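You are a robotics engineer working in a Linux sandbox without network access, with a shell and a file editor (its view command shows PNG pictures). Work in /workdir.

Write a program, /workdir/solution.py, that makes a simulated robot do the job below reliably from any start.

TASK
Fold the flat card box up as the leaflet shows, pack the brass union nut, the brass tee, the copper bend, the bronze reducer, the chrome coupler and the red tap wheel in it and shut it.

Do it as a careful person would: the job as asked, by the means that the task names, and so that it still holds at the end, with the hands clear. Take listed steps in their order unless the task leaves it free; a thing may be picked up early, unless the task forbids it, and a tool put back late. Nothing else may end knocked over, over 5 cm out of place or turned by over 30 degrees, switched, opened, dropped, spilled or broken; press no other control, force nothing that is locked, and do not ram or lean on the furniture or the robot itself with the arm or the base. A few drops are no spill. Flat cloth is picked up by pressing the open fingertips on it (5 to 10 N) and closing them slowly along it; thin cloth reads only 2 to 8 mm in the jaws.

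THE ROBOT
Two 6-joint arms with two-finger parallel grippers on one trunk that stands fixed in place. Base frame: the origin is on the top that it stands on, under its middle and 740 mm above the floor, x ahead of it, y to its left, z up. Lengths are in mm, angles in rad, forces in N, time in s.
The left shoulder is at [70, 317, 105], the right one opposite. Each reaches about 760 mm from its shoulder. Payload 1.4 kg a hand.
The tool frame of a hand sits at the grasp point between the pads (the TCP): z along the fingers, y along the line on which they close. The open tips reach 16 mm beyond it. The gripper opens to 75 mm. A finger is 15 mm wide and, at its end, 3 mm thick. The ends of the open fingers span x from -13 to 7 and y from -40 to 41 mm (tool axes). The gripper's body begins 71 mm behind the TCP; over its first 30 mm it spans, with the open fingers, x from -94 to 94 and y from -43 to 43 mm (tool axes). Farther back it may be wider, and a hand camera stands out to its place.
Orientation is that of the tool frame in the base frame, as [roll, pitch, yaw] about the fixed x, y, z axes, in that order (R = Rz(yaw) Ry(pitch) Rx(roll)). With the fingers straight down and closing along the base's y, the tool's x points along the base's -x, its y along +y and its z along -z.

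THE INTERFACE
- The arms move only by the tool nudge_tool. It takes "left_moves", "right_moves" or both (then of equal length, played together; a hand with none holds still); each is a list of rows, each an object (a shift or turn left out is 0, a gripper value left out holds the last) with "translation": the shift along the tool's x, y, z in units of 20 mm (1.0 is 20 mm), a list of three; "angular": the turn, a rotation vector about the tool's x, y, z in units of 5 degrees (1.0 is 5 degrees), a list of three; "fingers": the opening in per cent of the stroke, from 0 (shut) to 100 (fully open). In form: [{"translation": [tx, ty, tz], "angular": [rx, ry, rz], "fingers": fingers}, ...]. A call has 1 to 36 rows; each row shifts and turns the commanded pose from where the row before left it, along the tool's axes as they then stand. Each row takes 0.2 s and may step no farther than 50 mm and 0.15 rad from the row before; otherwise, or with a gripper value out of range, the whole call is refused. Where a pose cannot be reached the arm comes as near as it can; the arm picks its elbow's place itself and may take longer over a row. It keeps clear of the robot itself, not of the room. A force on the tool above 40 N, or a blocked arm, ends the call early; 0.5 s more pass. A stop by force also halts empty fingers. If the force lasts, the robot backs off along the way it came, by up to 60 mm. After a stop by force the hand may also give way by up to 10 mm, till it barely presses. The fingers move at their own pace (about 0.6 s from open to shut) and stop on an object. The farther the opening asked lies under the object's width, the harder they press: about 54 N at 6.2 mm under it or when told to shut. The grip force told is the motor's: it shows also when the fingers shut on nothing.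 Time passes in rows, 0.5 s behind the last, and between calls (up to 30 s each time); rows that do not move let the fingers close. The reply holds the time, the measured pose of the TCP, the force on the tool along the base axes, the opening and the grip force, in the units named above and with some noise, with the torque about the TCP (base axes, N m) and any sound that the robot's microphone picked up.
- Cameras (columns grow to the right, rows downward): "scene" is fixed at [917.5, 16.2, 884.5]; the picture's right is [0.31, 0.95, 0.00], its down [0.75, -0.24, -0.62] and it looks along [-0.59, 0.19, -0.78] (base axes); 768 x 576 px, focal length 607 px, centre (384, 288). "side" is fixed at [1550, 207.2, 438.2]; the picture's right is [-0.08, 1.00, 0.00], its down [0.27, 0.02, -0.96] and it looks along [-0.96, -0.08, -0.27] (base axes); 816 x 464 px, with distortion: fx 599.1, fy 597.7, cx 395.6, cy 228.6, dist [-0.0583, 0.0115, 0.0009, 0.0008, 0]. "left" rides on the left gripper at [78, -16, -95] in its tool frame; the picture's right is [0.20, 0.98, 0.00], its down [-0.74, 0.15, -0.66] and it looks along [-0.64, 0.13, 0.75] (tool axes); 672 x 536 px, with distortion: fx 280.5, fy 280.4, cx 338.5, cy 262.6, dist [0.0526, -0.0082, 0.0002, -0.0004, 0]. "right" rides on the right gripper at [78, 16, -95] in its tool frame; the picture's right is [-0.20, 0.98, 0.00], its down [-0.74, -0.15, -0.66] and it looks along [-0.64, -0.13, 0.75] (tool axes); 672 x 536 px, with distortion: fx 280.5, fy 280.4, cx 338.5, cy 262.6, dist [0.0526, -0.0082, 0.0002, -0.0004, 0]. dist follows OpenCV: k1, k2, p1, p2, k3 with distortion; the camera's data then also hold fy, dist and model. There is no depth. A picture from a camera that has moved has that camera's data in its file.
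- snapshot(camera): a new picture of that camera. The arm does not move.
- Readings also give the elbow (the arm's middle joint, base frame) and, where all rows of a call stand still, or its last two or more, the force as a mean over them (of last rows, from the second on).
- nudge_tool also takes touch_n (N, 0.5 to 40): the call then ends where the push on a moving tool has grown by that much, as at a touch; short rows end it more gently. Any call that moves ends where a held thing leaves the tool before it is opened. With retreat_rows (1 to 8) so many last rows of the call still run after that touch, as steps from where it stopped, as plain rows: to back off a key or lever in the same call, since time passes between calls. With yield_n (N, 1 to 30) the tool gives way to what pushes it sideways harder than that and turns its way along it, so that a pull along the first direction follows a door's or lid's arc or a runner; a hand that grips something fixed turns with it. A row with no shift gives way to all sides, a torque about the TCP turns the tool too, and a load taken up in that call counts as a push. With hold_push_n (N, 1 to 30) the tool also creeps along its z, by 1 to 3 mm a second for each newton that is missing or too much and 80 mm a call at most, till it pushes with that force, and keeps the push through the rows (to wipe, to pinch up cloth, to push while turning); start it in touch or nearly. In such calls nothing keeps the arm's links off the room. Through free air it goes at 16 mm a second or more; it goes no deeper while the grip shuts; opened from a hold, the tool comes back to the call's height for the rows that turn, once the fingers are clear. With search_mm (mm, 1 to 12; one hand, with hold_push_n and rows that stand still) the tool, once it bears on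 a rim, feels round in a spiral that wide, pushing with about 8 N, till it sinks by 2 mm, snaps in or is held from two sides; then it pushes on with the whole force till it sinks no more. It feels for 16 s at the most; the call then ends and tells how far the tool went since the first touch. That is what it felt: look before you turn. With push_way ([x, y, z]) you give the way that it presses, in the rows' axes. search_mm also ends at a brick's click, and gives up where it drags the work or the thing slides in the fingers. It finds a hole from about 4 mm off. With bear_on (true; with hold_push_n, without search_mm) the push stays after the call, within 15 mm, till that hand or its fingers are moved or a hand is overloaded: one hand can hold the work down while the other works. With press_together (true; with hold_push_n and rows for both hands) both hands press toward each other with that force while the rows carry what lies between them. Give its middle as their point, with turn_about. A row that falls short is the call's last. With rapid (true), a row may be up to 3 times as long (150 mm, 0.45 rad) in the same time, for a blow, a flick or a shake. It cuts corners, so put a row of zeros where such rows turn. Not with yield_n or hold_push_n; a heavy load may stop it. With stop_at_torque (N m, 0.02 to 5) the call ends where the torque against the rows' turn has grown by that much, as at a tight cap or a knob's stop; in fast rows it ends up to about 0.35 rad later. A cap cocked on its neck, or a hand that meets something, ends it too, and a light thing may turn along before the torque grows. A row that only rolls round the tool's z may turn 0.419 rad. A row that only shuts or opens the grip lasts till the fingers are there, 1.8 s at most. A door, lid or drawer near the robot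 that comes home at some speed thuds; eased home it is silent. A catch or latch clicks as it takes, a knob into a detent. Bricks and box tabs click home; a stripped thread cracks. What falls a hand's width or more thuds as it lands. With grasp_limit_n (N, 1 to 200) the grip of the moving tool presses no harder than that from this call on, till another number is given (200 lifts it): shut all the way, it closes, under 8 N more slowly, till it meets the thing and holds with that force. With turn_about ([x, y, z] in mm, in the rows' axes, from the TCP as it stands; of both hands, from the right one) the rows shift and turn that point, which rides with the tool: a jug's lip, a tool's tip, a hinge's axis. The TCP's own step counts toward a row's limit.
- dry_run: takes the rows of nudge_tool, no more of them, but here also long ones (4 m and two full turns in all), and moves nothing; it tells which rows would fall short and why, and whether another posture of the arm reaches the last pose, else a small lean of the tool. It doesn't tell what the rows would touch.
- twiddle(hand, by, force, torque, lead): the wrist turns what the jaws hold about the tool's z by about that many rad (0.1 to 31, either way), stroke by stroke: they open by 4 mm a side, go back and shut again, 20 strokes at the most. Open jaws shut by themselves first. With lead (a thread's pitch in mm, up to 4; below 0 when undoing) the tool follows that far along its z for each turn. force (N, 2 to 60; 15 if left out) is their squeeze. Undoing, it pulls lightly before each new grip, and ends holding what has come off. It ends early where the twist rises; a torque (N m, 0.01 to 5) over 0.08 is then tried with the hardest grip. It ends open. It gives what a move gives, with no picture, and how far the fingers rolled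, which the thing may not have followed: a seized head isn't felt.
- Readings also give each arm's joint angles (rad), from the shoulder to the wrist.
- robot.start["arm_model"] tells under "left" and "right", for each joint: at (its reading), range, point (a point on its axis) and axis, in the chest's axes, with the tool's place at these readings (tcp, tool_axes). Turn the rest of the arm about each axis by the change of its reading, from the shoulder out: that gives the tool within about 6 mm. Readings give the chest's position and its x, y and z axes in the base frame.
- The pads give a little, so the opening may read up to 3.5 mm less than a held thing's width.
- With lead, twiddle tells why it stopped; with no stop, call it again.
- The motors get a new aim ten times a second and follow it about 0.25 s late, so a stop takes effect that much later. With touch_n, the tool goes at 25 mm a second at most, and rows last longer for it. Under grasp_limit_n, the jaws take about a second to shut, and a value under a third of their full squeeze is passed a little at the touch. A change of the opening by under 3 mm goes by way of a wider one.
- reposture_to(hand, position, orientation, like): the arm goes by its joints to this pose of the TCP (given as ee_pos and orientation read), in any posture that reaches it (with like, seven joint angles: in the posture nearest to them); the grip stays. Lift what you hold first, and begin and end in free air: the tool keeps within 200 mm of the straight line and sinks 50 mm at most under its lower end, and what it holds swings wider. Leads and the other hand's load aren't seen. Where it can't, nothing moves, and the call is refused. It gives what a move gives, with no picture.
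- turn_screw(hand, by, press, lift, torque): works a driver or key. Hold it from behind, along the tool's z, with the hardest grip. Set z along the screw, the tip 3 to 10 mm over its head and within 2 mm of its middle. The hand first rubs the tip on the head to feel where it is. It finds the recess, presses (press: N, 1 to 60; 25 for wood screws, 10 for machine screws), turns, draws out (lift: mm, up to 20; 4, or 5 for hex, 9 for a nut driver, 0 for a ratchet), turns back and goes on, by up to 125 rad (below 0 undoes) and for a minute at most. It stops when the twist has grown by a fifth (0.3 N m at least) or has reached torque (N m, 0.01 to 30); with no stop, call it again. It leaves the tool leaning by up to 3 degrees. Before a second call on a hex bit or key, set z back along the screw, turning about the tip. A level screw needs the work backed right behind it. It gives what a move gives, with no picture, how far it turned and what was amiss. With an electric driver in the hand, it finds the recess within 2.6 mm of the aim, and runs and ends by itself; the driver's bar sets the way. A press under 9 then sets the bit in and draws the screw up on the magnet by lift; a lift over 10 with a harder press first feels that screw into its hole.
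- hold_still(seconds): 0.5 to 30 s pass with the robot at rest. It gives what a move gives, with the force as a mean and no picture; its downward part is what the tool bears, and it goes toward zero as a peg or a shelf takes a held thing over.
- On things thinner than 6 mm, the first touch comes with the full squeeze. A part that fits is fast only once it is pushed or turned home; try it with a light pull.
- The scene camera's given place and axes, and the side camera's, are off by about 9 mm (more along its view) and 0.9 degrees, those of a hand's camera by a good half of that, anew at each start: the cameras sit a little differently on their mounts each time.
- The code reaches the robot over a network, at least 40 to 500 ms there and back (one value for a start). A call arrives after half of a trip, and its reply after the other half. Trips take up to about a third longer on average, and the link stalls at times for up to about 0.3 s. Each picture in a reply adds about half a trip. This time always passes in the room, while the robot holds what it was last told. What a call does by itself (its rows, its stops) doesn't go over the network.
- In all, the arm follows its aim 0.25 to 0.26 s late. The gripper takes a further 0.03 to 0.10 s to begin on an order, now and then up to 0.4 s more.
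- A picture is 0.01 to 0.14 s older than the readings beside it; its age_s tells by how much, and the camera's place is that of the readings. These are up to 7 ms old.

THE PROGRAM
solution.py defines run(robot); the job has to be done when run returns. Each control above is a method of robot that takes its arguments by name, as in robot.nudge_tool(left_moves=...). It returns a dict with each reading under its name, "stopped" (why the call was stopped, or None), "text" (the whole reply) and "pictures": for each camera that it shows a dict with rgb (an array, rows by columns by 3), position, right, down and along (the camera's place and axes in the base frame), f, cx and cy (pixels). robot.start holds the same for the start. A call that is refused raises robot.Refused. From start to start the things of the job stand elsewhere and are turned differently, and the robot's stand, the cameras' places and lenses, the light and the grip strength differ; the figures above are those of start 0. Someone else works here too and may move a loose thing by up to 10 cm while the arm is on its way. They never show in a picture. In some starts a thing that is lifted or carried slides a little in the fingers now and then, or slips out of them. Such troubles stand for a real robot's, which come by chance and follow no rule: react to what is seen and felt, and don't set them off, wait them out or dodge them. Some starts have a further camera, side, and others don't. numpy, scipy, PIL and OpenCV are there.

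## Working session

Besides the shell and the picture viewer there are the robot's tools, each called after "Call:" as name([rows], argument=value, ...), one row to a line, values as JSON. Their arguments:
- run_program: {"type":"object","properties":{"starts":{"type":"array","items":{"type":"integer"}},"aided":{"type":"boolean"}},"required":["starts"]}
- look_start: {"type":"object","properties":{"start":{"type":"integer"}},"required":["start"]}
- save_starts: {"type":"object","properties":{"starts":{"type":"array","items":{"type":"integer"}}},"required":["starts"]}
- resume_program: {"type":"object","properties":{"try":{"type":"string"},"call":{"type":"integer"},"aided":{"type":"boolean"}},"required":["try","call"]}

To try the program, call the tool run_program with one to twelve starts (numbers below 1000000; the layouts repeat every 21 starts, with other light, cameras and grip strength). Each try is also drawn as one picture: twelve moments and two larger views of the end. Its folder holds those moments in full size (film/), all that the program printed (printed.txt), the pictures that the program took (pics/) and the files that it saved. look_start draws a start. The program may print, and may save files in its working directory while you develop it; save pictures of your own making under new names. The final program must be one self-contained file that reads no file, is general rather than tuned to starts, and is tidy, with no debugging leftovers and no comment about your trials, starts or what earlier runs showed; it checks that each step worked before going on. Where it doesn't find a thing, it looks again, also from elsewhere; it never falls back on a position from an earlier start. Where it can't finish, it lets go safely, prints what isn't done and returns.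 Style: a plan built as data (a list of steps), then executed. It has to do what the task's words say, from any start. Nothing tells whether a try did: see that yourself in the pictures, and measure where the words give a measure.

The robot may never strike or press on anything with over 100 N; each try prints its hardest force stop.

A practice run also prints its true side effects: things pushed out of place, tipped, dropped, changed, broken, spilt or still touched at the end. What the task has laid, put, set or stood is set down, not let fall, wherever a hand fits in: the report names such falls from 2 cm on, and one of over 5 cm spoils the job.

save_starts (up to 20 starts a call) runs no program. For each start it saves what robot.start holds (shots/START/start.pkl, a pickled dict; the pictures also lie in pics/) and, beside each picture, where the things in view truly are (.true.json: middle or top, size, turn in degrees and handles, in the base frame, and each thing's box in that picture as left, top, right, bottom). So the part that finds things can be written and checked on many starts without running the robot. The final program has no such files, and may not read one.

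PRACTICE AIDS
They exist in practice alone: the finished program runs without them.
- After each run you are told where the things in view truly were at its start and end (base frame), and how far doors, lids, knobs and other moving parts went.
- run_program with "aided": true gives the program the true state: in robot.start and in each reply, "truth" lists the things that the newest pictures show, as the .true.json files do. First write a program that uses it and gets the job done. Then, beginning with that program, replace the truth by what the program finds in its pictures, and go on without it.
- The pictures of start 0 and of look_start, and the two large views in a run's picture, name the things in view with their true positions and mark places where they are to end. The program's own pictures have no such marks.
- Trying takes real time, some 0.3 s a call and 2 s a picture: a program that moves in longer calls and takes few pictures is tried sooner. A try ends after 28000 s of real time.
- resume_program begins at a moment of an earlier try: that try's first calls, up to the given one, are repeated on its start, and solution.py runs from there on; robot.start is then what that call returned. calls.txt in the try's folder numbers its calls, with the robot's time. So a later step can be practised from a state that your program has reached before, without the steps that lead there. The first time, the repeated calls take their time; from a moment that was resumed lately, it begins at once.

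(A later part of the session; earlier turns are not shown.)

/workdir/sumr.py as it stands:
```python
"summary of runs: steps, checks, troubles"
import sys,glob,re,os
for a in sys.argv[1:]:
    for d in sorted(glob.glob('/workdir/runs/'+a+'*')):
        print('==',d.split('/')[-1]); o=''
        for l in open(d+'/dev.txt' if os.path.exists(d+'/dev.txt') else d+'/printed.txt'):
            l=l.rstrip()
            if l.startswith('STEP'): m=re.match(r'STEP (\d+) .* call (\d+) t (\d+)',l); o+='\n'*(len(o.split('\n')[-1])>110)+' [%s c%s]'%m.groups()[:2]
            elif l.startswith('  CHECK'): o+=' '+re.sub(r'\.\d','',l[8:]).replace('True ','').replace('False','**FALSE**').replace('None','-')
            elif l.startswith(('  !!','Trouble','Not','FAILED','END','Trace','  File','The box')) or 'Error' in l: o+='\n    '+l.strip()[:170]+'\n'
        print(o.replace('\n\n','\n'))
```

Call:
run_program(starts=[1,3,4,6,7,9,10,11], aided=true)

```text
start 1: the program ran to its end; ended at 907 s after 496 calls; force stops 0; side effects: none; picture: runs/080_start1/film.png
truly, at the start (base frame, mm): flat card box middle [272.0, 98.0, 2.0], turned 25.0 degrees; brass union nut middle [571.0, 439.0, 12.0], turned -113.0 degrees; flat card box inside top [271.0, 99.0, 3.0], turned 25.0 degrees; brass tee middle [546.0, 382.0, 14.0], turned -113.0 degrees; copper bend middle [520.0, 317.0, 13.0], turned -113.0 degrees; bronze reducer middle [636.0, 412.0, 14.0], turned -113.0 degrees; chrome coupler middle [612.0, 354.0, 14.0], turned -113.0 degrees; red tap wheel middle [588.0, 297.0, 13.0], turned -113.0 degrees; pink t-shirt middle [361.0, 523.0, 35.0], its own corners (two of the hem, then the upper outer ends) [[415.0, 462.0, 2.0], [349.0, 503.0, 1.0],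 [419.0, 604.0, 1.0], [353.0, 428.0, 3.0]], the middle of its top edge [334.0, 625.0, 2.0], 17% lying open; flat card box lid flap middle [161.0, 333.0, 2.0], turned to 0.0 degrees (shut 90.0, open 0.0); flat card box inner wall middle [333.0, -32.0, 2.0], turned to 0.0 degrees (shut 90.0, open 0.0); flat card box wall top middle [322.0, -9.0, 2.0], turned to -0.0 degrees (shut 90.0, open 0.0); flat card box right lid wing middle [293.0, 308.0, 2.0], turned to 0.0 degrees (shut 90.0, open 0.0); flat card box left front ear middle [205.0, -38.0, 2.0], turned to -0.0 degrees (shut 90.0, open 0.0); flat card box front wall middle [311.0, 15.0, 2.0], turned to -0.0 degrees (shut 90.0, open 0.0); flat card box lid middle [196.0, 259.0, 2.0], turned to -0.0 degrees (shut 90.0, open 0.0)
truly, at the end (base frame, mm): flat card box middle [268.0, 5.0, 2.0], turned 1.0 degrees; brass union nut middle [213.0, 42.0, 11.0], turned 128.0 degrees; flat card box inside top [268.0, 7.0, 3.0], turned 1.0 degrees; brass tee middle [264.0, 33.0, 13.0], turned -180.0 degrees; copper bend middle [317.0, 32.0, 12.0], turned 177.0 degrees; bronze reducer middle [214.0, 1.0, 13.0], turned 136.0 degrees; chrome coupler middle [267.0, -6.0, 13.0], turned 179.0 degrees; red tap wheel middle [318.0, -7.0, 12.0], turned 149.0 degrees; pink t-shirt middle [361.0, 523.0, 35.0], its own corners (two of the hem, then the upper outer ends) [[415.0, 462.0, 2.0], [349.0, 503.0, 1.0], [419.0, 604.0, 1.0], [353.0, 428.0, 3.0]], the middle of its top edge [334.0, 625.0, 2.0], 17% lying open; fittings tray middle [583.0, 359.0, 6.0], turned -113.0 degrees; flat card box right back ear middle [339.0, 69.0, 24.0], turned to 97.7 degrees (shut 90.0, open 0.0); flat card box back wall middle [267.0, 75.0, 24.0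], turned to 88.4 degrees (shut 90.0, open 0.0); flat card box right front ear middle [337.0, -60.0, 24.0], turned to 89.6 degrees (shut 90.0, open 0.0); flat card box wall top middle [269.0, -61.0, 47.0], turned to 87.0 degrees (shut 90.0, open 0.0); flat card box left back ear middle [196.0, 67.0, 24.0], turned to 97.6 degrees (shut 90.0, open 0.0); flat card box front wall middle [269.0, -64.0, 24.0], turned to 89.3 degrees (shut 90.0, open 0.0)
truly, parts that move: flat card box lid flap turns from 90 (shut) to 0 (open) degrees: 0 at the start, 0 to 108.3 on the way, 85.5 at the end; flat card box inner wall turns from 90 (shut) to 0 (open) degrees: 0 at the start, 0 to 110.1 on the way, 92.1 at the end; flat card box wall top turns from 90 (shut) to 0 (open) degrees: -0 at the start, -0 to 98.1 on the way, 87 at the end; flat card box right lid wing turns from 90 (shut) to 0 (open) degrees: 0 at the start, 0 to 165.9 on the way, 93.6 at the end; flat card box left front ear turns from 90 (shut) to 0 (open) degrees: -0 at the start, -6.5 to 146.6 on the way, 89.6 at the end; flat card box front wall turns from 90 (shut) to 0 (open) degrees: -0 at the start, -1 to 91.5 on the way, 89.3 at the end; flat card box lid turns from 90 (shut) to 0 (open) degrees: -0 at the start, -1.2 to 94.3 on the way, 94.3 at the end; flat card box right front ear turns from 90 (shut) to 0 (open) degrees: -0 at the start, -3.3 to 148.3 on the way, 89.6 at the end
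END 33 call 496 t 907 real 1813

start 3: the program ran to its end; ended at 842 s after 484 calls; force stops 0; side effects: none; picture: runs/080_start3/film.png
truly, at the start (base frame, mm): flat card box middle [226.0, 109.0, 2.0], turned 52.0 degrees; brass union nut middle [406.0, 317.0, 12.0], turned -44.0 degrees; flat card box inside top [225.0, 110.0, 3.0], turned 52.0 degrees; brass tee middle [449.0, 272.0, 14.0], turned -44.0 degrees; copper bend middle [501.0, 225.0, 13.0], turned -44.0 degrees; bronze reducer middle [455.0, 367.0, 14.0], turned -44.0 degrees; chrome coupler middle [499.0, 324.0, 14.0], turned -44.0 degrees; red tap wheel middle [544.0, 280.0, 13.0], turned -44.0 degrees; fittings tray middle [477.0, 301.0, 6.0], turned -44.0 degrees; flat card box right side middle [300.0, 203.0, 2.0], turned to 0.0 degrees (shut 90.0, open 0.0); flat card box right front ear middle [374.0, 145.0, 2.0], turned to -0.0 degrees (shut 90.0, open 0.0); flat card box right back ear middle [228.0, 259.0, 2.0], turned to 0.0 degrees (shut 90.0, open 0.0); pink t-shirt middle [326.0, 487.0, 35.0], its own corners (two of the hem, then the upper outer ends) [[380.0, 427.0, 2.0], [313.0, 468.0, 1.0], [384.0, 568.0, 1.0], [317.0, 393.0, 3.0]], the middle of its top edge [298.0, 589.0, 2.0], 17% lying open; flat card box right lid wing middle [150.0, 306.0, 2.0], turned to 0.0 degrees (shut 90.0, open 0.0); flat card box front wall middle [299.0, 52.0, 2.0], turned to -0.0 degrees (shut 90.0, open 0.0); flat card box wall top middle [319.0, 37.0, 2.0], turned to -0.0 degrees (shut 90.0, open 0.0)
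truly, at the end (base frame, mm): flat card box middle [261.0, -2.0, 2.0], turned 1.0 degrees; brass union nut middle [210.0, 27.0, 11.0], turned -147.0 degrees; flat card box inside top [261.0, 0.0, 3.0], turned 1.0 degrees; brass tee middle [262.0, 32.0, 13.0], turned -91.0 degrees; copper bend middle [311.0, 27.0, 12.0], turned -88.0 degrees; bronze reducer middle [209.0, -12.0, 13.0], turned -151.0 degrees; chrome coupler middle [260.0, -18.0, 13.0], turned -89.0 degrees; red tap wheel middle [309.0, -13.0, 12.0], turned -143.0 degrees; pink t-shirt middle [326.0, 487.0, 35.0], its own corners (two of the hem, then the upper outer ends) [[380.0, 427.0, 2.0], [313.0, 468.0, 1.0], [384.0, 568.0, 1.0], [317.0, 393.0, 3.0]], the middle of its top edge [298.0, 589.0, 2.0], 17% lying open; fittings tray middle [478.0, 299.0, 6.0], turned -44.0 degrees; flat card box right back ear middle [332.0, 61.0, 24.0], turned to 97.2 degrees (shut 90.0, open 0.0); flat card box back wall middle [260.0, 68.0, 24.0], turned to 88.5 degrees (shut 90.0, open 0.0); flat card box right front ear middle [330.0, -67.0, 24.0], turned to 89.6 degrees (shut 90.0, open 0.0); flat card box wall top middle [262.0, -68.0, 47.0], turned to 86.2 degrees (shut 90.0, open 0.0); flat card box front wall middle [262.0, -71.0, 24.0], turned to 89.4 degrees (shut 90.0, open 0.0); flat card box inner wall middle [262.0, -64.0, 25.0], turned to 92.8 degrees (shut 90.0, open 0.0)
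truly, parts that move: flat card box right side turns from 90 (shut) to 0 (open) degrees: 0 at the start, 0 to 135.1 on the way, 89.1 at the end; flat card box right front ear turns from 90 (shut) to 0 (open) degrees: -0 at the start, -1.6 to 147.8 on the way, 89.6 at the end; flat card box right back ear turns from 90 (shut) to 0 (open) degrees: 0 at the start, -1.4 to 172 on the way, 97.2 at the end; flat card box right lid wing turns from 90 (shut) to 0 (open) degrees: 0 at the start, 0 to 163.1 on the way, 91.7 at the end; flat card box front wall turns from 90 (shut) to 0 (open) degrees: -0 at the start, -0.4 to 92.3 on the way, 89.4 at the end; flat card box wall top turns from 90 (shut) to 0 (open) degrees: -0 at the start, -0 to 97.9 on the way, 86.2 at the end; flat card box left front ear turns from 90 (shut) to 0 (open) degrees: -0 at the start, -4.6 to 149 on the way, 89.6 at the end; flat card box back wall turns from 90 (shut) to 0 (open) degrees: -0 at the start, -5.3 to 90.8 on the way, 88.5 at the end
END 33 call 484 t 842 real 1703

start 4: the program did not end by itself; ended at 764 s after 467 calls; force stops 0; side effects: carton lid is still touched; picture: runs/080_start4/film.png
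truly, at the start (base frame, mm): flat card box middle [222.0, 78.0, 2.0], turned 48.0 degrees; brass union nut middle [567.0, 377.0, 12.0], turned -166.0 degrees; flat card box inside top [221.0, 79.0, 3.0], turned 48.0 degrees; brass tee middle [507.0, 363.0, 14.0], turned -166.0 degrees; copper bend middle [439.0, 344.0, 13.0], turned -166.0 degrees; bronze reducer middle [584.0, 309.0, 14.0], turned -166.0 degrees; chrome coupler middle [524.0, 293.0, 14.0], turned -166.0 degrees; red tap wheel middle [464.0, 278.0, 13.0], turned -166.0 degrees; pink t-shirt middle [326.0, 487.0, 35.0], its own corners (two of the hem, then the upper outer ends) [[380.0, 427.0, 2.0], [313.0, 468.0, 1.0], [384.0, 568.0, 1.0], [317.0, 393.0, 3.0]], the middle of its top edge [298.0, 589.0, 2.0], 17% lying open; flat card box inner wall middle [329.0, -17.0, 2.0], turned to 0.0 degrees (shut 90.0, open 0.0); flat card box left front ear middle [213.0, -73.0, 2.0], turned to -0.0 degrees (shut 90.0, open 0.0); flat card box wall top middle [310.0, 0.0, 2.0], turned to -0.0 degrees (shut 90.0, open 0.0); flat card box front wall middle [290.0, 17.0, 2.0], turned to -0.0 degrees (shut 90.0, open 0.0); flat card box right lid wing middle [160.0, 280.0, 2.0], turned to 0.0 degrees (shut 90.0, open 0.0); flat card box left side middle [142.0, -10.0, 2.0], turned to 0.0 degrees (shut 90.0, open 0.0); flat card box right front ear middle [372.0, 104.0, 2.0], turned to -0.0 degrees (shut 90.0, open 0.0)
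truly, at the end (base frame, mm): flat card box middle [263.0, 1.0, 2.0], turned 1.0 degrees; brass union nut middle [208.0, 35.0, 11.0], turned 94.0 degrees; flat card box inside top [263.0, 3.0, 3.0], turned 1.0 degrees; brass tee middle [260.0, 37.0, 13.0], turned 90.0 degrees; copper bend middle [313.0, 41.0, 12.0], turned 94.0 degrees; bronze reducer middle [209.0, -10.0, 13.0], turned 91.0 degrees; chrome coupler middle [263.0, -10.0, 13.0], turned 91.0 degrees; red tap wheel middle [315.0, -11.0, 12.0], turned 98.0 degrees; flat card box lid middle [263.0, 20.0, 87.0], turned to 50.0 degrees (shut 90.0, open 0.0); flat card box wall top middle [265.0, -65.0, 47.0], turned to 87.0 degrees (shut 90.0, open 0.0); flat card box lid flap middle [264.0, -48.0, 123.0], turned to 52.3 degrees (shut 90.0, open 0.0); flat card box front wall middle [265.0, -69.0, 24.0], turned to 89.3 degrees (shut 90.0, open 0.0); flat card box inner wall middle [265.0, -61.0, 25.0], turned to 92.1 degrees (shut 90.0, open 0.0); flat card box back wall middle [262.0, 70.0, 24.0], turned to 90.8 degrees (shut 90.0, open 0.0); flat card box left lid wing middle [172.0, 5.0, 76.0], turned to 94.0 degrees (shut 90.0, open 0.0); flat card box right lid wing middle [354.0, 9.0, 76.0], turned to 94.5 degrees (shut 90.0, open 0.0)
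truly, parts that move: flat card box inner wall turns from 90 (shut) to 0 (open) degrees: 0 at the start, 0 to 108.9 on the way, 92.1 at the end; flat card box left front ear turns from 90 (shut) to 0 (open) degrees: -0 at the start, -10.3 to 146.6 on the way, 89.6 at the end; flat card box wall top turns from 90 (shut) to 0 (open) degrees: -0 at the start, -0 to 97.2 on the way, 87 at the end; flat card box front wall turns from 90 (shut) to 0 (open) degrees: -0 at the start, -0.9 to 91.7 on the way, 89.3 at the end; flat card box right lid wing turns from 90 (shut) to 0 (open) degrees: 0 at the start, 0 to 169.2 on the way, 94.5 at the end; flat card box left side turns from 90 (shut) to 0 (open) degrees: 0 at the start, 0 to 139.4 on the way, 89.2 at the end; flat card box right front ear turns from 90 (shut) to 0 (open) degrees: -0 at the start, -2 to 151.7 on the way, 89.6 at the end; flat card box right back ear turns from 90 (shut) to 0 (open) degrees: 0 at the start, -1.3 to 172 on the way, 96 at the end

start 6: the program did not end by itself; ended at 141 s after 93 calls; force stops 0; side effects: none; picture: runs/080_start6/film.png
truly, at the start (base frame, mm): flat card box middle [213.0, 71.0, 2.0], turned 32.0 degrees; brass union nut middle [608.0, 348.0, 12.0], turned 157.0 degrees; flat card box inside top [212.0, 73.0, 3.0], turned 32.0 degrees; brass tee middle [552.0, 374.0, 14.0], turned 157.0 degrees; copper bend middle [487.0, 401.0, 13.0], turned 156.0 degrees; bronze reducer middle [580.0, 284.0, 14.0], turned 157.0 degrees; chrome coupler middle [523.0, 309.0, 14.0], turned 157.0 degrees; red tap wheel middle [466.0, 333.0, 13.0], turned 157.0 degrees; pink t-shirt middle [323.0, 490.0, 33.0], its own corners (two of the hem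, then the upper outer ends) [[380.0, 427.0, 2.0], [313.0, 468.0, 1.0], [384.0, 568.0, 1.0], [317.0, 393.0, 3.0]], the middle of its top edge [298.0, 590.0, 2.0], 17% lying open; flat card box inner wall middle [288.0, -51.0, 2.0], turned to 0.0 degrees (shut 90.0, open 0.0); flat card box wall top middle [275.0, -29.0, 2.0], turned to -0.0 degrees (shut 90.0, open 0.0); flat card box front wall middle [261.0, -7.0, 2.0], turned to -0.0 degrees (shut 90.0, open 0.0); flat card box left front ear middle [161.0, -71.0, 2.0], turned to -0.0 degrees (shut 90.0, open 0.0); flat card box right lid wing middle [210.0, 282.0, 2.0], turned to 0.0 degrees (shut 90.0, open 0.0); flat card box lid flap middle [76.0, 293.0, 2.0], turned to 0.0 degrees (shut 90.0, open 0.0); flat card box right front ear middle [364.0, 54.0, 2.0], turned to -0.0 degrees (shut 90.0, open 0.0)
truly, at the end (base frame, mm): flat card box middle [335.0, -45.0, 2.0], turned 43.0 degrees; brass union nut middle [608.0, 348.0, 12.0], turned 157.0 degrees; flat card box inside top [334.0, -44.0, 3.0], turned 43.0 degrees; brass tee middle [552.0, 374.0, 14.0], turned 157.0 degrees; copper bend middle [487.0, 401.0, 13.0], turned 156.0 degrees; bronze reducer middle [580.0, 284.0, 14.0], turned 157.0 degrees; chrome coupler middle [523.0, 309.0, 14.0], turned 157.0 degrees; red tap wheel middle [466.0, 333.0, 13.0], turned 157.0 degrees; pink t-shirt middle [323.0, 490.0, 33.0], its own corners (two of the hem, then the upper outer ends) [[380.0, 427.0, 2.0], [313.0, 468.0, 1.0], [384.0, 568.0, 1.0], [317.0, 393.0, 3.0]], the middle of its top edge [298.0, 590.0, 2.0], 17% lying open; fittings tray middle [536.0, 338.0, 6.0], turned 157.0 degrees; flat card box left front ear middle [313.0, -195.0, 2.0],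 turned to 0.1 degrees (shut 90.0, open 0.0); flat card box right lid wing middle [290.0, 161.0, 2.0], turned to 0.0 degrees (shut 90.0, open 0.0); flat card box right back ear middle [359.0, 103.0, 2.0], turned to 0.1 degrees (shut 90.0, open 0.0); flat card box inner wall middle [433.0, -150.0, 1.0], turned to -0.0 degrees (shut 90.0, open 0.0); flat card box wall top middle [415.0, -131.0, 1.0], turned to -0.0 degrees (shut 90.0, open 0.0); flat card box left side middle [248.0, -127.0, 2.0], turned to -0.0 degrees (shut 90.0, open 0.0)
truly, parts that move: flat card box inner wall turns from 90 (shut) to 0 (open) degrees: 0 at the start, 0 to 0 on the way, -0 at the end; flat card box wall top turns from 90 (shut) to 0 (open) degrees: -0 at the start, -0 to -0 on the way, -0 at the end; flat card box front wall turns from 90 (shut) to 0 (open) degrees: -0 at the start, -0.3 to -0 on the way, -0.3 at the end; flat card box left front ear turns from 90 (shut) to 0 (open) degrees: -0 at the start, -0 to 0.1 on the way, 0.1 at the end; flat card box right lid wing turns from 90 (shut) to 0 (open) degrees: 0 at the start, 0 to 0 on the way, 0 at the end; flat card box lid flap turns from 90 (shut) to 0 (open) degrees: 0 at the start, 0 to 0 on the way, 0 at the end; flat card box right front ear turns from 90 (shut) to 0 (open) degrees: -0 at the start, -0 to 0.2 on the way, 0.2 at the end; flat card box right back ear turns from 90 (shut) to 0 (open) degrees: 0 at the start, 0 to 0.1 on the way, 0.1 at the end

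start 7: the program ran to its end; ended at 886 s after 485 calls; force stops 0; side effects: none; picture: runs/080_start7/film.png
truly, at the start (base frame, mm): flat card box middle [224.0, 87.0, 2.0], turned 27.0 degrees; brass union nut middle [450.0, 295.0, 12.0], turned -51.0 degrees; flat card box inside top [223.0, 88.0, 3.0], turned 27.0 degrees; brass tee middle [488.0, 245.0, 14.0], turned -51.0 degrees; copper bend middle [533.0, 192.0, 13.0], turned -51.0 degrees; bronze reducer middle [504.0, 339.0, 14.0], turned -51.0 degrees; chrome coupler middle [543.0, 291.0, 14.0], turned -51.0 degrees; red tap wheel middle [582.0, 242.0, 13.0], turned -51.0 degrees; fittings tray middle [519.0, 270.0, 6.0], turned -51.0 degrees; flat card box right back ear middle [289.0, 222.0, 2.0], turned to 0.0 degrees (shut 90.0, open 0.0); flat card box right lid wing middle [240.0, 298.0, 2.0], turned to 0.0 degrees (shut 90.0, open 0.0); flat card box right side middle [331.0, 140.0, 2.0], turned to 0.0 degrees (shut 90.0, open 0.0); pink t-shirt middle [326.0, 487.0, 35.0], its own corners (two of the hem, then the upper outer ends) [[380.0, 427.0, 2.0], [313.0, 468.0, 1.0], [384.0, 568.0, 1.0], [317.0, 393.0, 3.0]], the middle of its top edge [298.0, 589.0, 2.0], 17% lying open; flat card box right front ear middle [373.0, 56.0, 2.0], turned to -0.0 degrees (shut 90.0, open 0.0); flat card box back wall middle [183.0, 169.0, 2.0], turned to -0.0 degrees (shut 90.0, open 0.0); flat card box lid middle [144.0, 246.0, 2.0], turned to -0.0 degrees (shut 90.0, open 0.0)
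truly, at the end (base frame, mm): flat card box middle [256.0, -5.0, 2.0], turned 1.0 degrees; brass union nut middle [202.0, 21.0, 11.0], turned -152.0 degrees; flat card box inside top [256.0, -3.0, 3.0], turned 1.0 degrees; brass tee middle [253.0, 31.0, 13.0], turned -88.0 degrees; copper bend middle [305.0, 24.0, 12.0], turned -90.0 degrees; bronze reducer middle [203.0, -19.0, 13.0], turned -149.0 degrees; chrome coupler middle [254.0, -17.0, 13.0], turned -89.0 degrees; red tap wheel middle [307.0, -14.0, 12.0], turned -143.0 degrees; pink t-shirt middle [326.0, 487.0, 35.0], its own corners (two of the hem, then the upper outer ends) [[380.0, 427.0, 2.0], [313.0, 468.0, 1.0], [384.0, 568.0, 1.0], [317.0, 393.0, 3.0]], the middle of its top edge [298.0, 589.0, 2.0], 17% lying open; fittings tray middle [518.0, 270.0, 6.0], turned -51.0 degrees; flat card box right back ear middle [326.0, 59.0, 24.0], turned to 97.0 degrees (shut 90.0, open 0.0); flat card box back wall middle [254.0, 65.0, 24.0], turned to 88.4 degrees (shut 90.0, open 0.0); flat card box wall top middle [257.0, -71.0, 47.0], turned to 88.1 degrees (shut 90.0, open 0.0); flat card box right front ear middle [325.0, -70.0, 24.0], turned to 89.6 degrees (shut 90.0, open 0.0); flat card box front wall middle [257.0, -74.0, 24.0], turned to 89.3 degrees (shut 90.0, open 0.0); flat card box inner wall middle [257.0, -67.0, 25.0], turned to 91.1 degrees (shut 90.0, open 0.0)
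truly, parts that move: flat card box right back ear turns from 90 (shut) to 0 (open) degrees: 0 at the start, -1 to 172 on the way, 97 at the end; flat card box right lid wing turns from 90 (shut) to 0 (open) degrees: 0 at the start, 0 to 169.5 on the way, 95.2 at the end; flat card box right side turns from 90 (shut) to 0 (open) degrees: 0 at the start, 0 to 136.4 on the way, 89.2 at the end; flat card box right front ear turns from 90 (shut) to 0 (open) degrees: -0 at the start, -4.1 to 154 on the way, 89.6 at the end; flat card box back wall turns from 90 (shut) to 0 (open) degrees: -0 at the start, -5.7 to 90.9 on the way, 88.4 at the end; flat card box lid turns from 90 (shut) to 0 (open) degrees: -0 at the start, -0.7 to 94.6 on the way, 94.6 at the end; flat card box inner wall turns from 90 (shut) to 0 (open) degrees: 0 at the start, 0 to 108.4 on the way, 91.1 at the end; flat card box lid flap turns from 90 (shut) to 0 (open) degrees: 0 at the start, 0 to 108.7 on the way, 85.2 at the end
END 33 call 485 t 886 real 1791

start 9: the program ran to its end; ended at 817 s after 478 calls; force stops 0; side effects: none; picture: runs/080_start9/film.png
truly, at the start (base frame, mm): flat card box middle [192.0, 91.0, 2.0], turned 50.0 degrees; brass union nut middle [486.0, 177.0, 12.0], turned 35.0 degrees; flat card box inside top [190.0, 92.0, 3.0], turned 50.0 degrees; brass tee middle [537.0, 211.0, 14.0], turned 35.0 degrees; copper bend middle [594.0, 253.0, 13.0], turned 35.0 degrees; bronze reducer middle [445.0, 234.0, 14.0], turned 35.0 degrees; chrome coupler middle [496.0, 270.0, 14.0], turned 35.0 degrees; red tap wheel middle [546.0, 305.0, 13.0], turned 35.0 degrees; fittings tray middle [514.0, 243.0, 6.0], turned 35.0 degrees; pink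 t-shirt middle [291.0, 452.0, 35.0], its own corners (two of the hem, then the upper outer ends) [[344.0, 392.0, 2.0], [278.0, 432.0, 1.0], [349.0, 533.0, 1.0], [282.0, 357.0, 3.0]], the middle of its top edge [263.0, 554.0, 2.0], 17% lying open; flat card box right side middle [267.0, 183.0, 2.0], turned to 0.0 degrees (shut 90.0, open 0.0); flat card box right front ear middle [340.0, 123.0, 2.0], turned to -0.0 degrees (shut 90.0, open 0.0); flat card box right back ear middle [197.0, 241.0, 2.0], turned to 0.0 degrees (shut 90.0, open 0.0); flat card box right lid wing middle [121.0, 290.0, 2.0], turned to 0.0 degrees (shut 90.0, open 0.0); flat card box front wall middle [262.0, 33.0, 2.0], turned to -0.0 degrees (shut 90.0, open 0.0); flat card box wall top middle [282.0, 16.0, 2.0], turned to -0.0 degrees (shut 90.0, open 0.0)
truly, at the end (base frame, mm): flat card box middle [259.0, -5.0, 2.0], turned 1.0 degrees; brass union nut middle [208.0, 28.0, 11.0], turned -54.0 degrees; flat card box inside top [259.0, -3.0, 3.0], turned 1.0 degrees; brass tee middle [258.0, 34.0, 13.0], turned -89.0 degrees; copper bend middle [309.0, 26.0, 12.0], turned -91.0 degrees; bronze reducer middle [210.0, -12.0, 13.0], turned -57.0 degrees; chrome coupler middle [259.0, -17.0, 13.0], turned -90.0 degrees; red tap wheel middle [309.0, -12.0, 12.0], turned -70.0 degrees; pink t-shirt middle [291.0, 452.0, 35.0], its own corners (two of the hem, then the upper outer ends) [[344.0, 392.0, 2.0], [278.0, 432.0, 1.0], [349.0, 533.0, 1.0], [282.0, 357.0, 3.0]], the middle of its top edge [263.0, 554.0, 2.0], 17% lying open; fittings tray middle [515.0, 238.0, 6.0], turned 35.0 degrees; flat card box right back ear middle [329.0, 60.0, 24.0], turned to 94.5 degrees (shut 90.0,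 open 0.0); flat card box back wall middle [258.0, 65.0, 24.0], turned to 88.1 degrees (shut 90.0, open 0.0); flat card box right front ear middle [328.0, -70.0, 24.0], turned to 89.6 degrees (shut 90.0, open 0.0); flat card box wall top middle [260.0, -71.0, 47.0], turned to 87.1 degrees (shut 90.0, open 0.0); flat card box front wall middle [260.0, -74.0, 24.0], turned to 89.4 degrees (shut 90.0, open 0.0); flat card box inner wall middle [260.0, -67.0, 25.0], turned to 92.3 degrees (shut 90.0, open 0.0)
truly, parts that move: flat card box right side turns from 90 (shut) to 0 (open) degrees: 0 at the start, 0 to 135 on the way, 89.1 at the end; flat card box right front ear turns from 90 (shut) to 0 (open) degrees: -0 at the start, -1.5 to 152.6 on the way, 89.6 at the end; flat card box right back ear turns from 90 (shut) to 0 (open) degrees: 0 at the start, -1.4 to 172 on the way, 94.5 at the end; flat card box right lid wing turns from 90 (shut) to 0 (open) degrees: 0 at the start, 0 to 168.4 on the way, 94.3 at the end; flat card box front wall turns from 90 (shut) to 0 (open) degrees: -0 at the start, -0.5 to 91.6 on the way, 89.4 at the end; flat card box wall top turns from 90 (shut) to 0 (open) degrees: -0 at the start, -0 to 97.4 on the way, 87.1 at the end; flat card box inner wall turns from 90 (shut) to 0 (open) degrees: 0 at the start, 0 to 110.3 on the way, 92.3 at the end; flat card box left front ear turns from 90 (shut) to 0 (open) degrees: -0 at the start, -6.5 to 147.7 on the way, 89.6 at the end
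END 33 call 478 t 817 real 1617

start 10: the program ran to its end; ended at 803 s after 484 calls; force stops 0; side effects: none; picture: runs/080_start10/film.png
truly, at the start (base frame, mm): flat card box middle [214.0, 62.0, 2.0], turned 64.0 degrees; brass union nut middle [478.0, 380.0, 12.0], turned -125.0 degrees; flat card box inside top [213.0, 63.0, 3.0], turned 64.0 degrees; brass tee middle [442.0, 330.0, 14.0], turned -125.0 degrees; copper bend middle [403.0, 271.0, 13.0], turned -125.0 degrees; bronze reducer middle [536.0, 340.0, 14.0], turned -125.0 degrees; chrome coupler middle [501.0, 289.0, 14.0], turned -125.0 degrees; red tap wheel middle [466.0, 238.0, 13.0], turned -125.0 degrees; fittings tray middle [474.0, 307.0, 6.0], turned -125.0 degrees; pink t-shirt middle [291.0, 452.0, 35.0], its own corners (two of the hem, then the upper outer ends) [[344.0, 392.0, 2.0], [278.0, 432.0, 1.0], [349.0, 533.0, 1.0], [282.0, 357.0, 3.0]], the middle of its top edge [263.0, 554.0, 2.0], 17% lying open; flat card box right front ear middle [351.0, 127.0, 2.0], turned to -0.0 degrees (shut 90.0, open 0.0); flat card box right side middle [266.0, 169.0, 2.0], turned to 0.0 degrees (shut 90.0, open 0.0); flat card box right back ear middle [184.0, 209.0, 2.0], turned to 0.0 degrees (shut 90.0, open 0.0); flat card box left front ear middle [247.0, -86.0, 2.0], turned to -0.0 degrees (shut 90.0, open 0.0); flat card box front wall middle [297.0, 22.0, 2.0], turned to -0.0 degrees (shut 90.0, open 0.0); flat card box wall top middle [320.0, 10.0, 2.0], turned to -0.0 degrees (shut 90.0, open 0.0)
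truly, at the end (base frame, mm): flat card box middle [257.0, -5.0, 2.0], turned 1.0 degrees; brass union nut middle [201.0, 28.0, 11.0], turned 118.0 degrees; flat card box inside top [257.0, -3.0, 3.0], turned 1.0 degrees; brass tee middle [254.0, 25.0, 13.0], turned 180.0 degrees; copper bend middle [307.0, 21.0, 12.0], turned 179.0 degrees; bronze reducer middle [202.0, -12.0, 13.0], turned 151.0 degrees; chrome coupler middle [256.0, -17.0, 13.0], turned -180.0 degrees; red tap wheel middle [305.0, -15.0, 12.0], turned 138.0 degrees; pink t-shirt middle [291.0, 452.0, 35.0], its own corners (two of the hem, then the upper outer ends) [[344.0, 392.0, 2.0], [278.0, 432.0, 1.0], [349.0, 533.0, 1.0], [282.0, 357.0, 3.0]], the middle of its top edge [263.0, 554.0, 2.0], 17% lying open; fittings tray middle [472.0, 293.0, 6.0], turned -126.0 degrees; flat card box right back ear middle [327.0, 59.0, 24.0], turned to 96.5 degrees (shut 90.0, open 0.0); flat card box right front ear middle [325.0, -70.0, 24.0], turned to 89.6 degrees (shut 90.0, open 0.0); flat card box wall top middle [257.0, -71.0, 47.0], turned to 88.8 degrees (shut 90.0, open 0.0); flat card box back wall middle [256.0, 65.0, 24.0], turned to 88.3 degrees (shut 90.0, open 0.0); flat card box front wall middle [257.0, -74.0, 24.0], turned to 89.3 degrees (shut 90.0, open 0.0); flat card box inner wall middle [257.0, -67.0, 25.0], turned to 90.3 degrees (shut 90.0, open 0.0)
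truly, parts that move: flat card box right front ear turns from 90 (shut) to 0 (open) degrees: -0 at the start, -4.1 to 149 on the way, 89.6 at the end; flat card box right side turns from 90 (shut) to 0 (open) degrees: 0 at the start, 0 to 136.5 on the way, 89.2 at the end; flat card box right back ear turns from 90 (shut) to 0 (open) degrees: 0 at the start, -1 to 172 on the way, 96.5 at the end; flat card box left front ear turns from 90 (shut) to 0 (open) degrees: -0 at the start, -6.1 to 149.9 on the way, 89.6 at the end; flat card box front wall turns from 90 (shut) to 0 (open) degrees: -0 at the start, -0.5 to 92 on the way, 89.3 at the end; flat card box wall top turns from 90 (shut) to 0 (open) degrees: -0 at the start, -0 to 98 on the way, 88.8 at the end; flat card box inner wall turns from 90 (shut) to 0 (open) degrees: 0 at the start, 0 to 109 on the way, 90.3 at the end; flat card box right lid wing turns from 90 (shut) to 0 (open) degrees: 0 at the start, 0 to 169 on the way, 94.5 at the end
END 33 call 484 t 803 real 1609

start 11: the program ran to its end; ended at 903 s after 481 calls; force stops 0; side effects: none; picture: runs/080_start11/film.png
truly, at the start (base frame, mm): flat card box middle [245.0, 71.0, 2.0], turned 38.0 degrees; brass union nut middle [503.0, 412.0, 12.0], turned -74.0 degrees; flat card box inside top [243.0, 72.0, 3.0], turned 38.0 degrees; brass tee middle [518.0, 352.0, 14.0], turned -74.0 degrees; copper bend middle [538.0, 285.0, 13.0], turned -75.0 degrees; bronze reducer middle [570.0, 431.0, 14.0], turned -74.0 degrees; chrome coupler middle [587.0, 371.0, 14.0], turned -74.0 degrees; red tap wheel middle [604.0, 311.0, 13.0], turned -74.0 degrees; pink t-shirt middle [324.0, 489.0, 34.0], its own corners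 (two of the hem, then the upper outer ends) [[380.0, 427.0, 2.0], [313.0, 468.0, 1.0], [384.0, 568.0, 1.0], [317.0, 393.0, 3.0]], the middle of its top edge [298.0, 589.0, 2.0], 17% lying open; flat card box inner wall middle [332.0, -43.0, 2.0], turned to 0.0 degrees (shut 90.0, open 0.0); flat card box right lid wing middle [220.0, 280.0, 2.0], turned to 0.0 degrees (shut 90.0, open 0.0); flat card box lid flap middle [85.0, 276.0, 2.0], turned to 0.0 degrees (shut 90.0, open 0.0); flat card box wall top middle [317.0, -22.0, 2.0], turned to -0.0 degrees (shut 90.0, open 0.0); flat card box left front ear middle [208.0, -77.0, 2.0], turned to -0.0 degrees (shut 90.0, open 0.0); flat card box front wall middle [301.0, -2.0, 2.0], turned to -0.0 degrees (shut 90.0, open 0.0); flat card box lid middle [135.0, 212.0, 2.0], turned to -0.0 degrees (shut 90.0, open 0.0)
truly, at the end (base frame, mm): flat card box middle [256.0, -6.0, 2.0], turned 1.0 degrees; brass union nut middle [205.0, 26.0, 11.0], turned 149.0 degrees; flat card box inside top [256.0, -4.0, 3.0], turned 1.0 degrees; brass tee middle [247.0, 23.0, 13.0], turned -176.0 degrees; copper bend middle [306.0, 22.0, 12.0], turned 177.0 degrees; bronze reducer middle [207.0, -16.0, 13.0], turned 175.0 degrees; chrome coupler middle [256.0, -16.0, 13.0], turned 180.0 degrees; red tap wheel middle [309.0, -18.0, 12.0], turned -168.0 degrees; pink t-shirt middle [324.0, 489.0, 34.0], its own corners (two of the hem, then the upper outer ends) [[380.0, 427.0, 2.0], [313.0, 468.0, 1.0], [384.0, 568.0, 1.0], [317.0, 393.0, 3.0]], the middle of its top edge [298.0, 589.0, 2.0], 17% lying open; fittings tray middle [561.0, 351.0, 6.0], turned -74.0 degrees; flat card box right back ear middle [326.0, 60.0, 24.0],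 turned to 91.2 degrees (shut 90.0, open 0.0); flat card box back wall middle [255.0, 64.0, 24.0], turned to 87.6 degrees (shut 90.0, open 0.0); flat card box wall top middle [258.0, -72.0, 47.0], turned to 87.9 degrees (shut 90.0, open 0.0); flat card box right front ear middle [326.0, -71.0, 24.0], turned to 89.6 degrees (shut 90.0, open 0.0); flat card box front wall middle [258.0, -76.0, 24.0], turned to 89.3 degrees (shut 90.0, open 0.0); flat card box inner wall middle [258.0, -68.0, 25.0], turned to 91.2 degrees (shut 90.0, open 0.0)
truly, parts that move: flat card box inner wall turns from 90 (shut) to 0 (open) degrees: 0 at the start, 0 to 108 on the way, 91.2 at the end; flat card box right lid wing turns from 90 (shut) to 0 (open) degrees: 0 at the start, 0 to 167.9 on the way, 94.6 at the end; flat card box lid flap turns from 90 (shut) to 0 (open) degrees: 0 at the start, 0 to 104.5 on the way, 84.2 at the end; flat card box wall top turns from 90 (shut) to 0 (open) degrees: -0 at the start, -0 to 98.2 on the way, 87.9 at the end; flat card box left front ear turns from 90 (shut) to 0 (open) degrees: -0 at the start, -9 to 146.6 on the way, 89.6 at the end; flat card box front wall turns from 90 (shut) to 0 (open) degrees: -0 at the start, -0.2 to 91.4 on the way, 89.3 at the end; flat card box lid turns from 90 (shut) to 0 (open) degrees: -0 at the start, -1.4 to 95.4 on the way, 95.4 at the end; flat card box right front ear turns from 90 (shut) to 0 (open) degrees: -0 at the start, -5.9 to 152.4 on the way, 89.6 at the end
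END 33 call 481 t 903 real 1734
```

```bash
cd /workdir; tail -3 runs/080_start4/printed.txt runs/080_start6/printed.txt; tail -n 4 runs/080_start4/dev.txt; tail -n 4 runs/080_start6/dev.txt; dmesg 2>/dev/null | tail -5; cat /sys/fs/cgroup/memory.events /sys/fs/cgroup/memory.max /sys/fs/cgroup/memory.peak 2>/dev/null; df -h /workdir | tail -1; python3 sumr.py 080
```

```text
     find_box (-70.8 120.3 -46.0) q0.19 0.2s
   view 104 s true (-67.9 116.0 -44.0) l
   view 105 l true (-67.9 116.0 -44.0) l
   view 106 r true (-67.9 116.0 -44.0) l
   view 25 r true (-49.5 32.6 -2.0) 
   view 26 r true (-49.5 32.6 -2.0) 
   view 27 r true (-49.5 32.6 -2.0) 
     fit_arms (-59.4 201.5 -12.9) (-53.8 32.8 -1.3) misses [0.4 0.8 0.9 1.1 0.8 0.6 0.7 0.9 0.4 0.5 0.5 0.7 0.6 1.3 0.5 0.3 0.6 0.8 0.8 0.8] 1.5s
/dev/vda        252G  5.5G   76G   7% /
== 080_start1
 [0 c0] [1 c32] [2 c53] [3 c93] ls 80/78 [4 c112] rs 80/77 [5 c133] rs 72/70 rbe 94/97 [6 c152] rs 74/70 rfe 80/82
 [7 c168] rs 82/77 [8 c172] ls 66/63 lbe 96/98 [9 c196] ls 70/70 lfe 80/81 [10 c212] ls 80/78 [11 c216] fw 50/47
 [12 c225]
    !! 232 stopped in row 14 (right hand): the held thing left the tool; the commanded pose is now the measured one
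 fw 40/- wt 44/- [13 c241] [14 c253]
    !! 263 heard: click, click
 fw 88/- [15 c267] bw 42/- [16 c286] bw 34/- rw 78/79 [17 c296] bw 32/- lw 78/79 [18 c310] bw 16/- f 58/52 [19 c323] bw 6/- rw 96/93
 [20 c331] bw 6/- lw 92/94 [21 c339] bw 26/- [22 c348] [23 c373] [24 c388] [25 c403] [26 c418] [27 c433]
    !! 447 left hand out of reach, approached as far as the arm can: row 1 (row 1: the arm can't take that pose from this posture; short by 0.0 mm and 0.087 rad)
    Trouble in the step 'pack the red tap wheel': an arm could not reach its pose.
 [28 c453] [29 c455] bw 90/90 lid 54/54 f 55/51 [30 c479] bw 89/89 lid 92/88 f 88/91 [31 c488] bw 89/88 lid 92/94 f 88/85
 [32 c494]
    END 33 call 496 t 907 real 1813

== 080_start10
 [0 c0] [1 c32] [2 c46] [3 c86] ls 80/78 [4 c105] rs 80/77 [5 c126] rs 72/68 rbe 94/96 [6 c145] rs 78/74 rfe 82/82
 [7 c161] rs 80/77 [8 c165] ls 66/63 lbe 96/97 [9 c189] ls 72/68 lfe 82/82 [10 c205] ls 78/75 [11 c209] fw 50/47
 [12 c218]
    !! 225 stopped in row 14 (right hand): the held thing left the tool; the commanded pose is now the measured one
 fw 46/- wt 54/- [13 c236] [14 c253]
    !! 257 heard: click, click
 fw 88/- [15 c267] bw 40/- [16 c286] bw 30/- rw 78/79 [17 c296] bw 32/- lw 78/79 [18 c309] bw 16/- f 56/52 [19 c322] bw 4/- rw 96/94
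 [20 c330] bw 6/- lw 94/92 [21 c338] bw 24/- [22 c347] [23 c366] [24 c381] [25 c396] [26 c411] [27 c426] [28 c441]
 [29 c443] bw 90/90 lid 54/53 f 55/51 [30 c467] bw 89/88 lid 92/91 f 88/88 [31 c476] bw 89/88 lid 92/94 f 88/85
 [32 c482]
    END 33 call 484 t 803 real 1609

== 080_start11
 [0 c0] [1 c32] [2 c46] [3 c86] ls 82/79 [4 c105] rs 82/79 [5 c126] rs 72/69 rbe 98/98 [6 c145] rs 72/73 rfe 86/-
 [7 c161] rs 80/77 [8 c165] ls 66/64 lbe 98/98 [9 c189] ls 74/71 lfe 82/82 [10 c206] ls 80/76 [11 c210] fw 52/47
 [12 c219]
    !! 226 stopped in row 14 (right hand): the held thing left the tool; the commanded pose is now the measured one
 fw 42/- wt 52/- [13 c237] [14 c249]
    !! 253 heard: click, click
 fw 90/- [15 c263] bw 40/- [16 c282] bw 34/- rw 82/79 [17 c292] bw 32/- lw 76/79 [18 c306] bw 22/- f 50/53 [19 c319] bw 12/- rw 96/94
 [20 c327] bw 8/- lw 90/93 [21 c335] bw 34/- [22 c344] [23 c363] [24 c378] [25 c393] [26 c408] [27 c423] [28 c438]
 [29 c440] bw 90/90 lid 54/52 f 55/52 [30 c464] bw 89/88 lid 92/89 f 88/90 [31 c473] bw 89/87 lid 92/95 f 88/84
 [32 c479]
    END 33 call 481 t 903 real 1734

== 080_start3
 [0 c0] [1 c32] [2 c46] [3 c86] ls 78/77 [4 c105] rs 78/76 [5 c126] rs 66/64 rbe 96/97 [6 c145] rs 72/69 rfe 82/81
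 [7 c161] rs 78/74 [8 c165] ls 66/62 lbe 96/98 [9 c189] ls 70/68 lfe 82/82 [10 c205] ls 78/75 [11 c209] fw 50/47
 [12 c218]
    !! 225 stopped in row 14 (right hand): the held thing left the tool; the commanded pose is now the measured one
 fw 42/- wt 54/- [13 c236] [14 c253]
    !! 263 heard: click, click
 fw 88/- [15 c267] bw 38/- [16 c286] bw 34/- rw 80/79 [17 c296] bw 32/- lw 76/79 [18 c310] bw 16/- f 60/52 [19 c323] bw 6/- rw 92/91
 [20 c331] bw 6/- lw 92/93 [21 c339] bw 20/- [22 c348] [23 c367] [24 c382] [25 c397] [26 c412] [27 c427] [28 c442]
 [29 c444] bw 90/90 lid 54/51 f 55/52 [30 c467] bw 89/88 lid 92/90 f 88/89 [31 c476] bw 89/88 lid 92/94 f 88/85
 [32 c482]
    END 33 call 484 t 842 real 1703

== 080_start4
 [0 c0] [1 c32] [2 c46] [3 c86] ls 80/79 [4 c105] rs 80/76 [5 c126] rs 70/67 rbe 96/96 [6 c145] rs 72/72 rfe 84/84
 [7 c161] rs 80/76 [8 c165] ls 66/63 lbe 96/97 [9 c189] ls 70/70 lfe 82/81 [10 c205] ls 78/76 [11 c209] fw 52/47
 [12 c218]
    !! 225 stopped in row 14 (right hand): the held thing left the tool; the commanded pose is now the measured one
 fw 44/- wt 52/- [13 c236] [14 c253]
    !! 257 heard: click, click
 fw 90/- [15 c267] bw 40/- [16 c286] bw 32/- rw 76/78 [17 c296] bw 32/- lw 78/79 [18 c309] bw 18/- f 56/52 [19 c322] bw 8/- rw 96/94
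 [20 c330] bw 8/- lw 92/94 [21 c338] bw 28/- [22 c347] [23 c366] [24 c381] [25 c396] [26 c411] [27 c426] [28 c441]
 [29 c443]
== 080_start6
 [0 c0] [1 c32] [2 c53]
== 080_start7
 [0 c0] [1 c32] [2 c53] [3 c93] ls 80/78 [4 c112] rs 80/77 [5 c133] rs 72/69 rbe 96/97 [6 c152] rs 74/74 rfe 86/86
 [7 c168] rs 76/76 [8 c172] ls 66/63 lbe 96/99 [9 c196] ls 72/69 lfe 82/82 [10 c212] ls 80/77 [11 c216] fw 48/47
 [12 c225]
    !! 232 stopped in row 14 (right hand): the held thing left the tool; the commanded pose is now the measured one
 fw 38/- wt 52/- [13 c241] [14 c253]
    !! 258 heard: click, click
 fw 88/- [15 c267] bw 40/- [16 c286] bw 34/- rw 82/79 [17 c296] bw 32/- lw 78/79 [18 c310] bw 16/- f 54/51 [19 c323] bw 6/- rw 94/95
 [20 c331] bw 8/- lw 94/94 [21 c339] bw 26/- [22 c348] [23 c367] [24 c382] [25 c397] [26 c412] [27 c427] [28 c442]
 [29 c444] bw 90/90 lid 54/52 f 55/51 [30 c468] bw 89/89 lid 92/90 f 88/89 [31 c477] bw 89/88 lid 92/94 f 88/85
 [32 c483]
    END 33 call 485 t 886 real 1791

== 080_start9
 [0 c0] [1 c32] [2 c46] [3 c86] ls 80/78 [4 c105] rs 80/76 [5 c126] rs 72/70 rbe 96/96 [6 c145] rs 78/74 rfe 84/84
 [7 c161] rs 80/77 [8 c165] ls 66/63 lbe 96/97 [9 c189] ls 70/68 lfe 80/81 [10 c205] ls 80/76 [11 c209] fw 52/47
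 [12 c218]
    !! 225 stopped in row 6 (right hand): the held thing left the tool; the commanded pose is now the measured one
 fw 40/- wt 44/- [13 c235] [14 c247]
    !! 257 heard: click, click
 fw 88/- [15 c261] bw 40/- [16 c280] bw 34/- rw 78/79 [17 c290] bw 32/- lw 78/78 [18 c303] bw 16/- f 56/52 [19 c316] bw 6/- rw 92/94
 [20 c324] bw 6/- lw 92/93 [21 c332] bw 30/- [22 c341] [23 c360] [24 c375] [25 c390] [26 c405] [27 c420] [28 c435]
 [29 c437] bw 90/90 lid 54/52 f 55/51 [30 c461] bw 89/89 lid 92/90 f 88/89 [31 c470] bw 89/88 lid 92/94 f 88/84
 [32 c476]
    END 33 call 478 t 817 real 1617
tail: option used in invalid context -- 3
```

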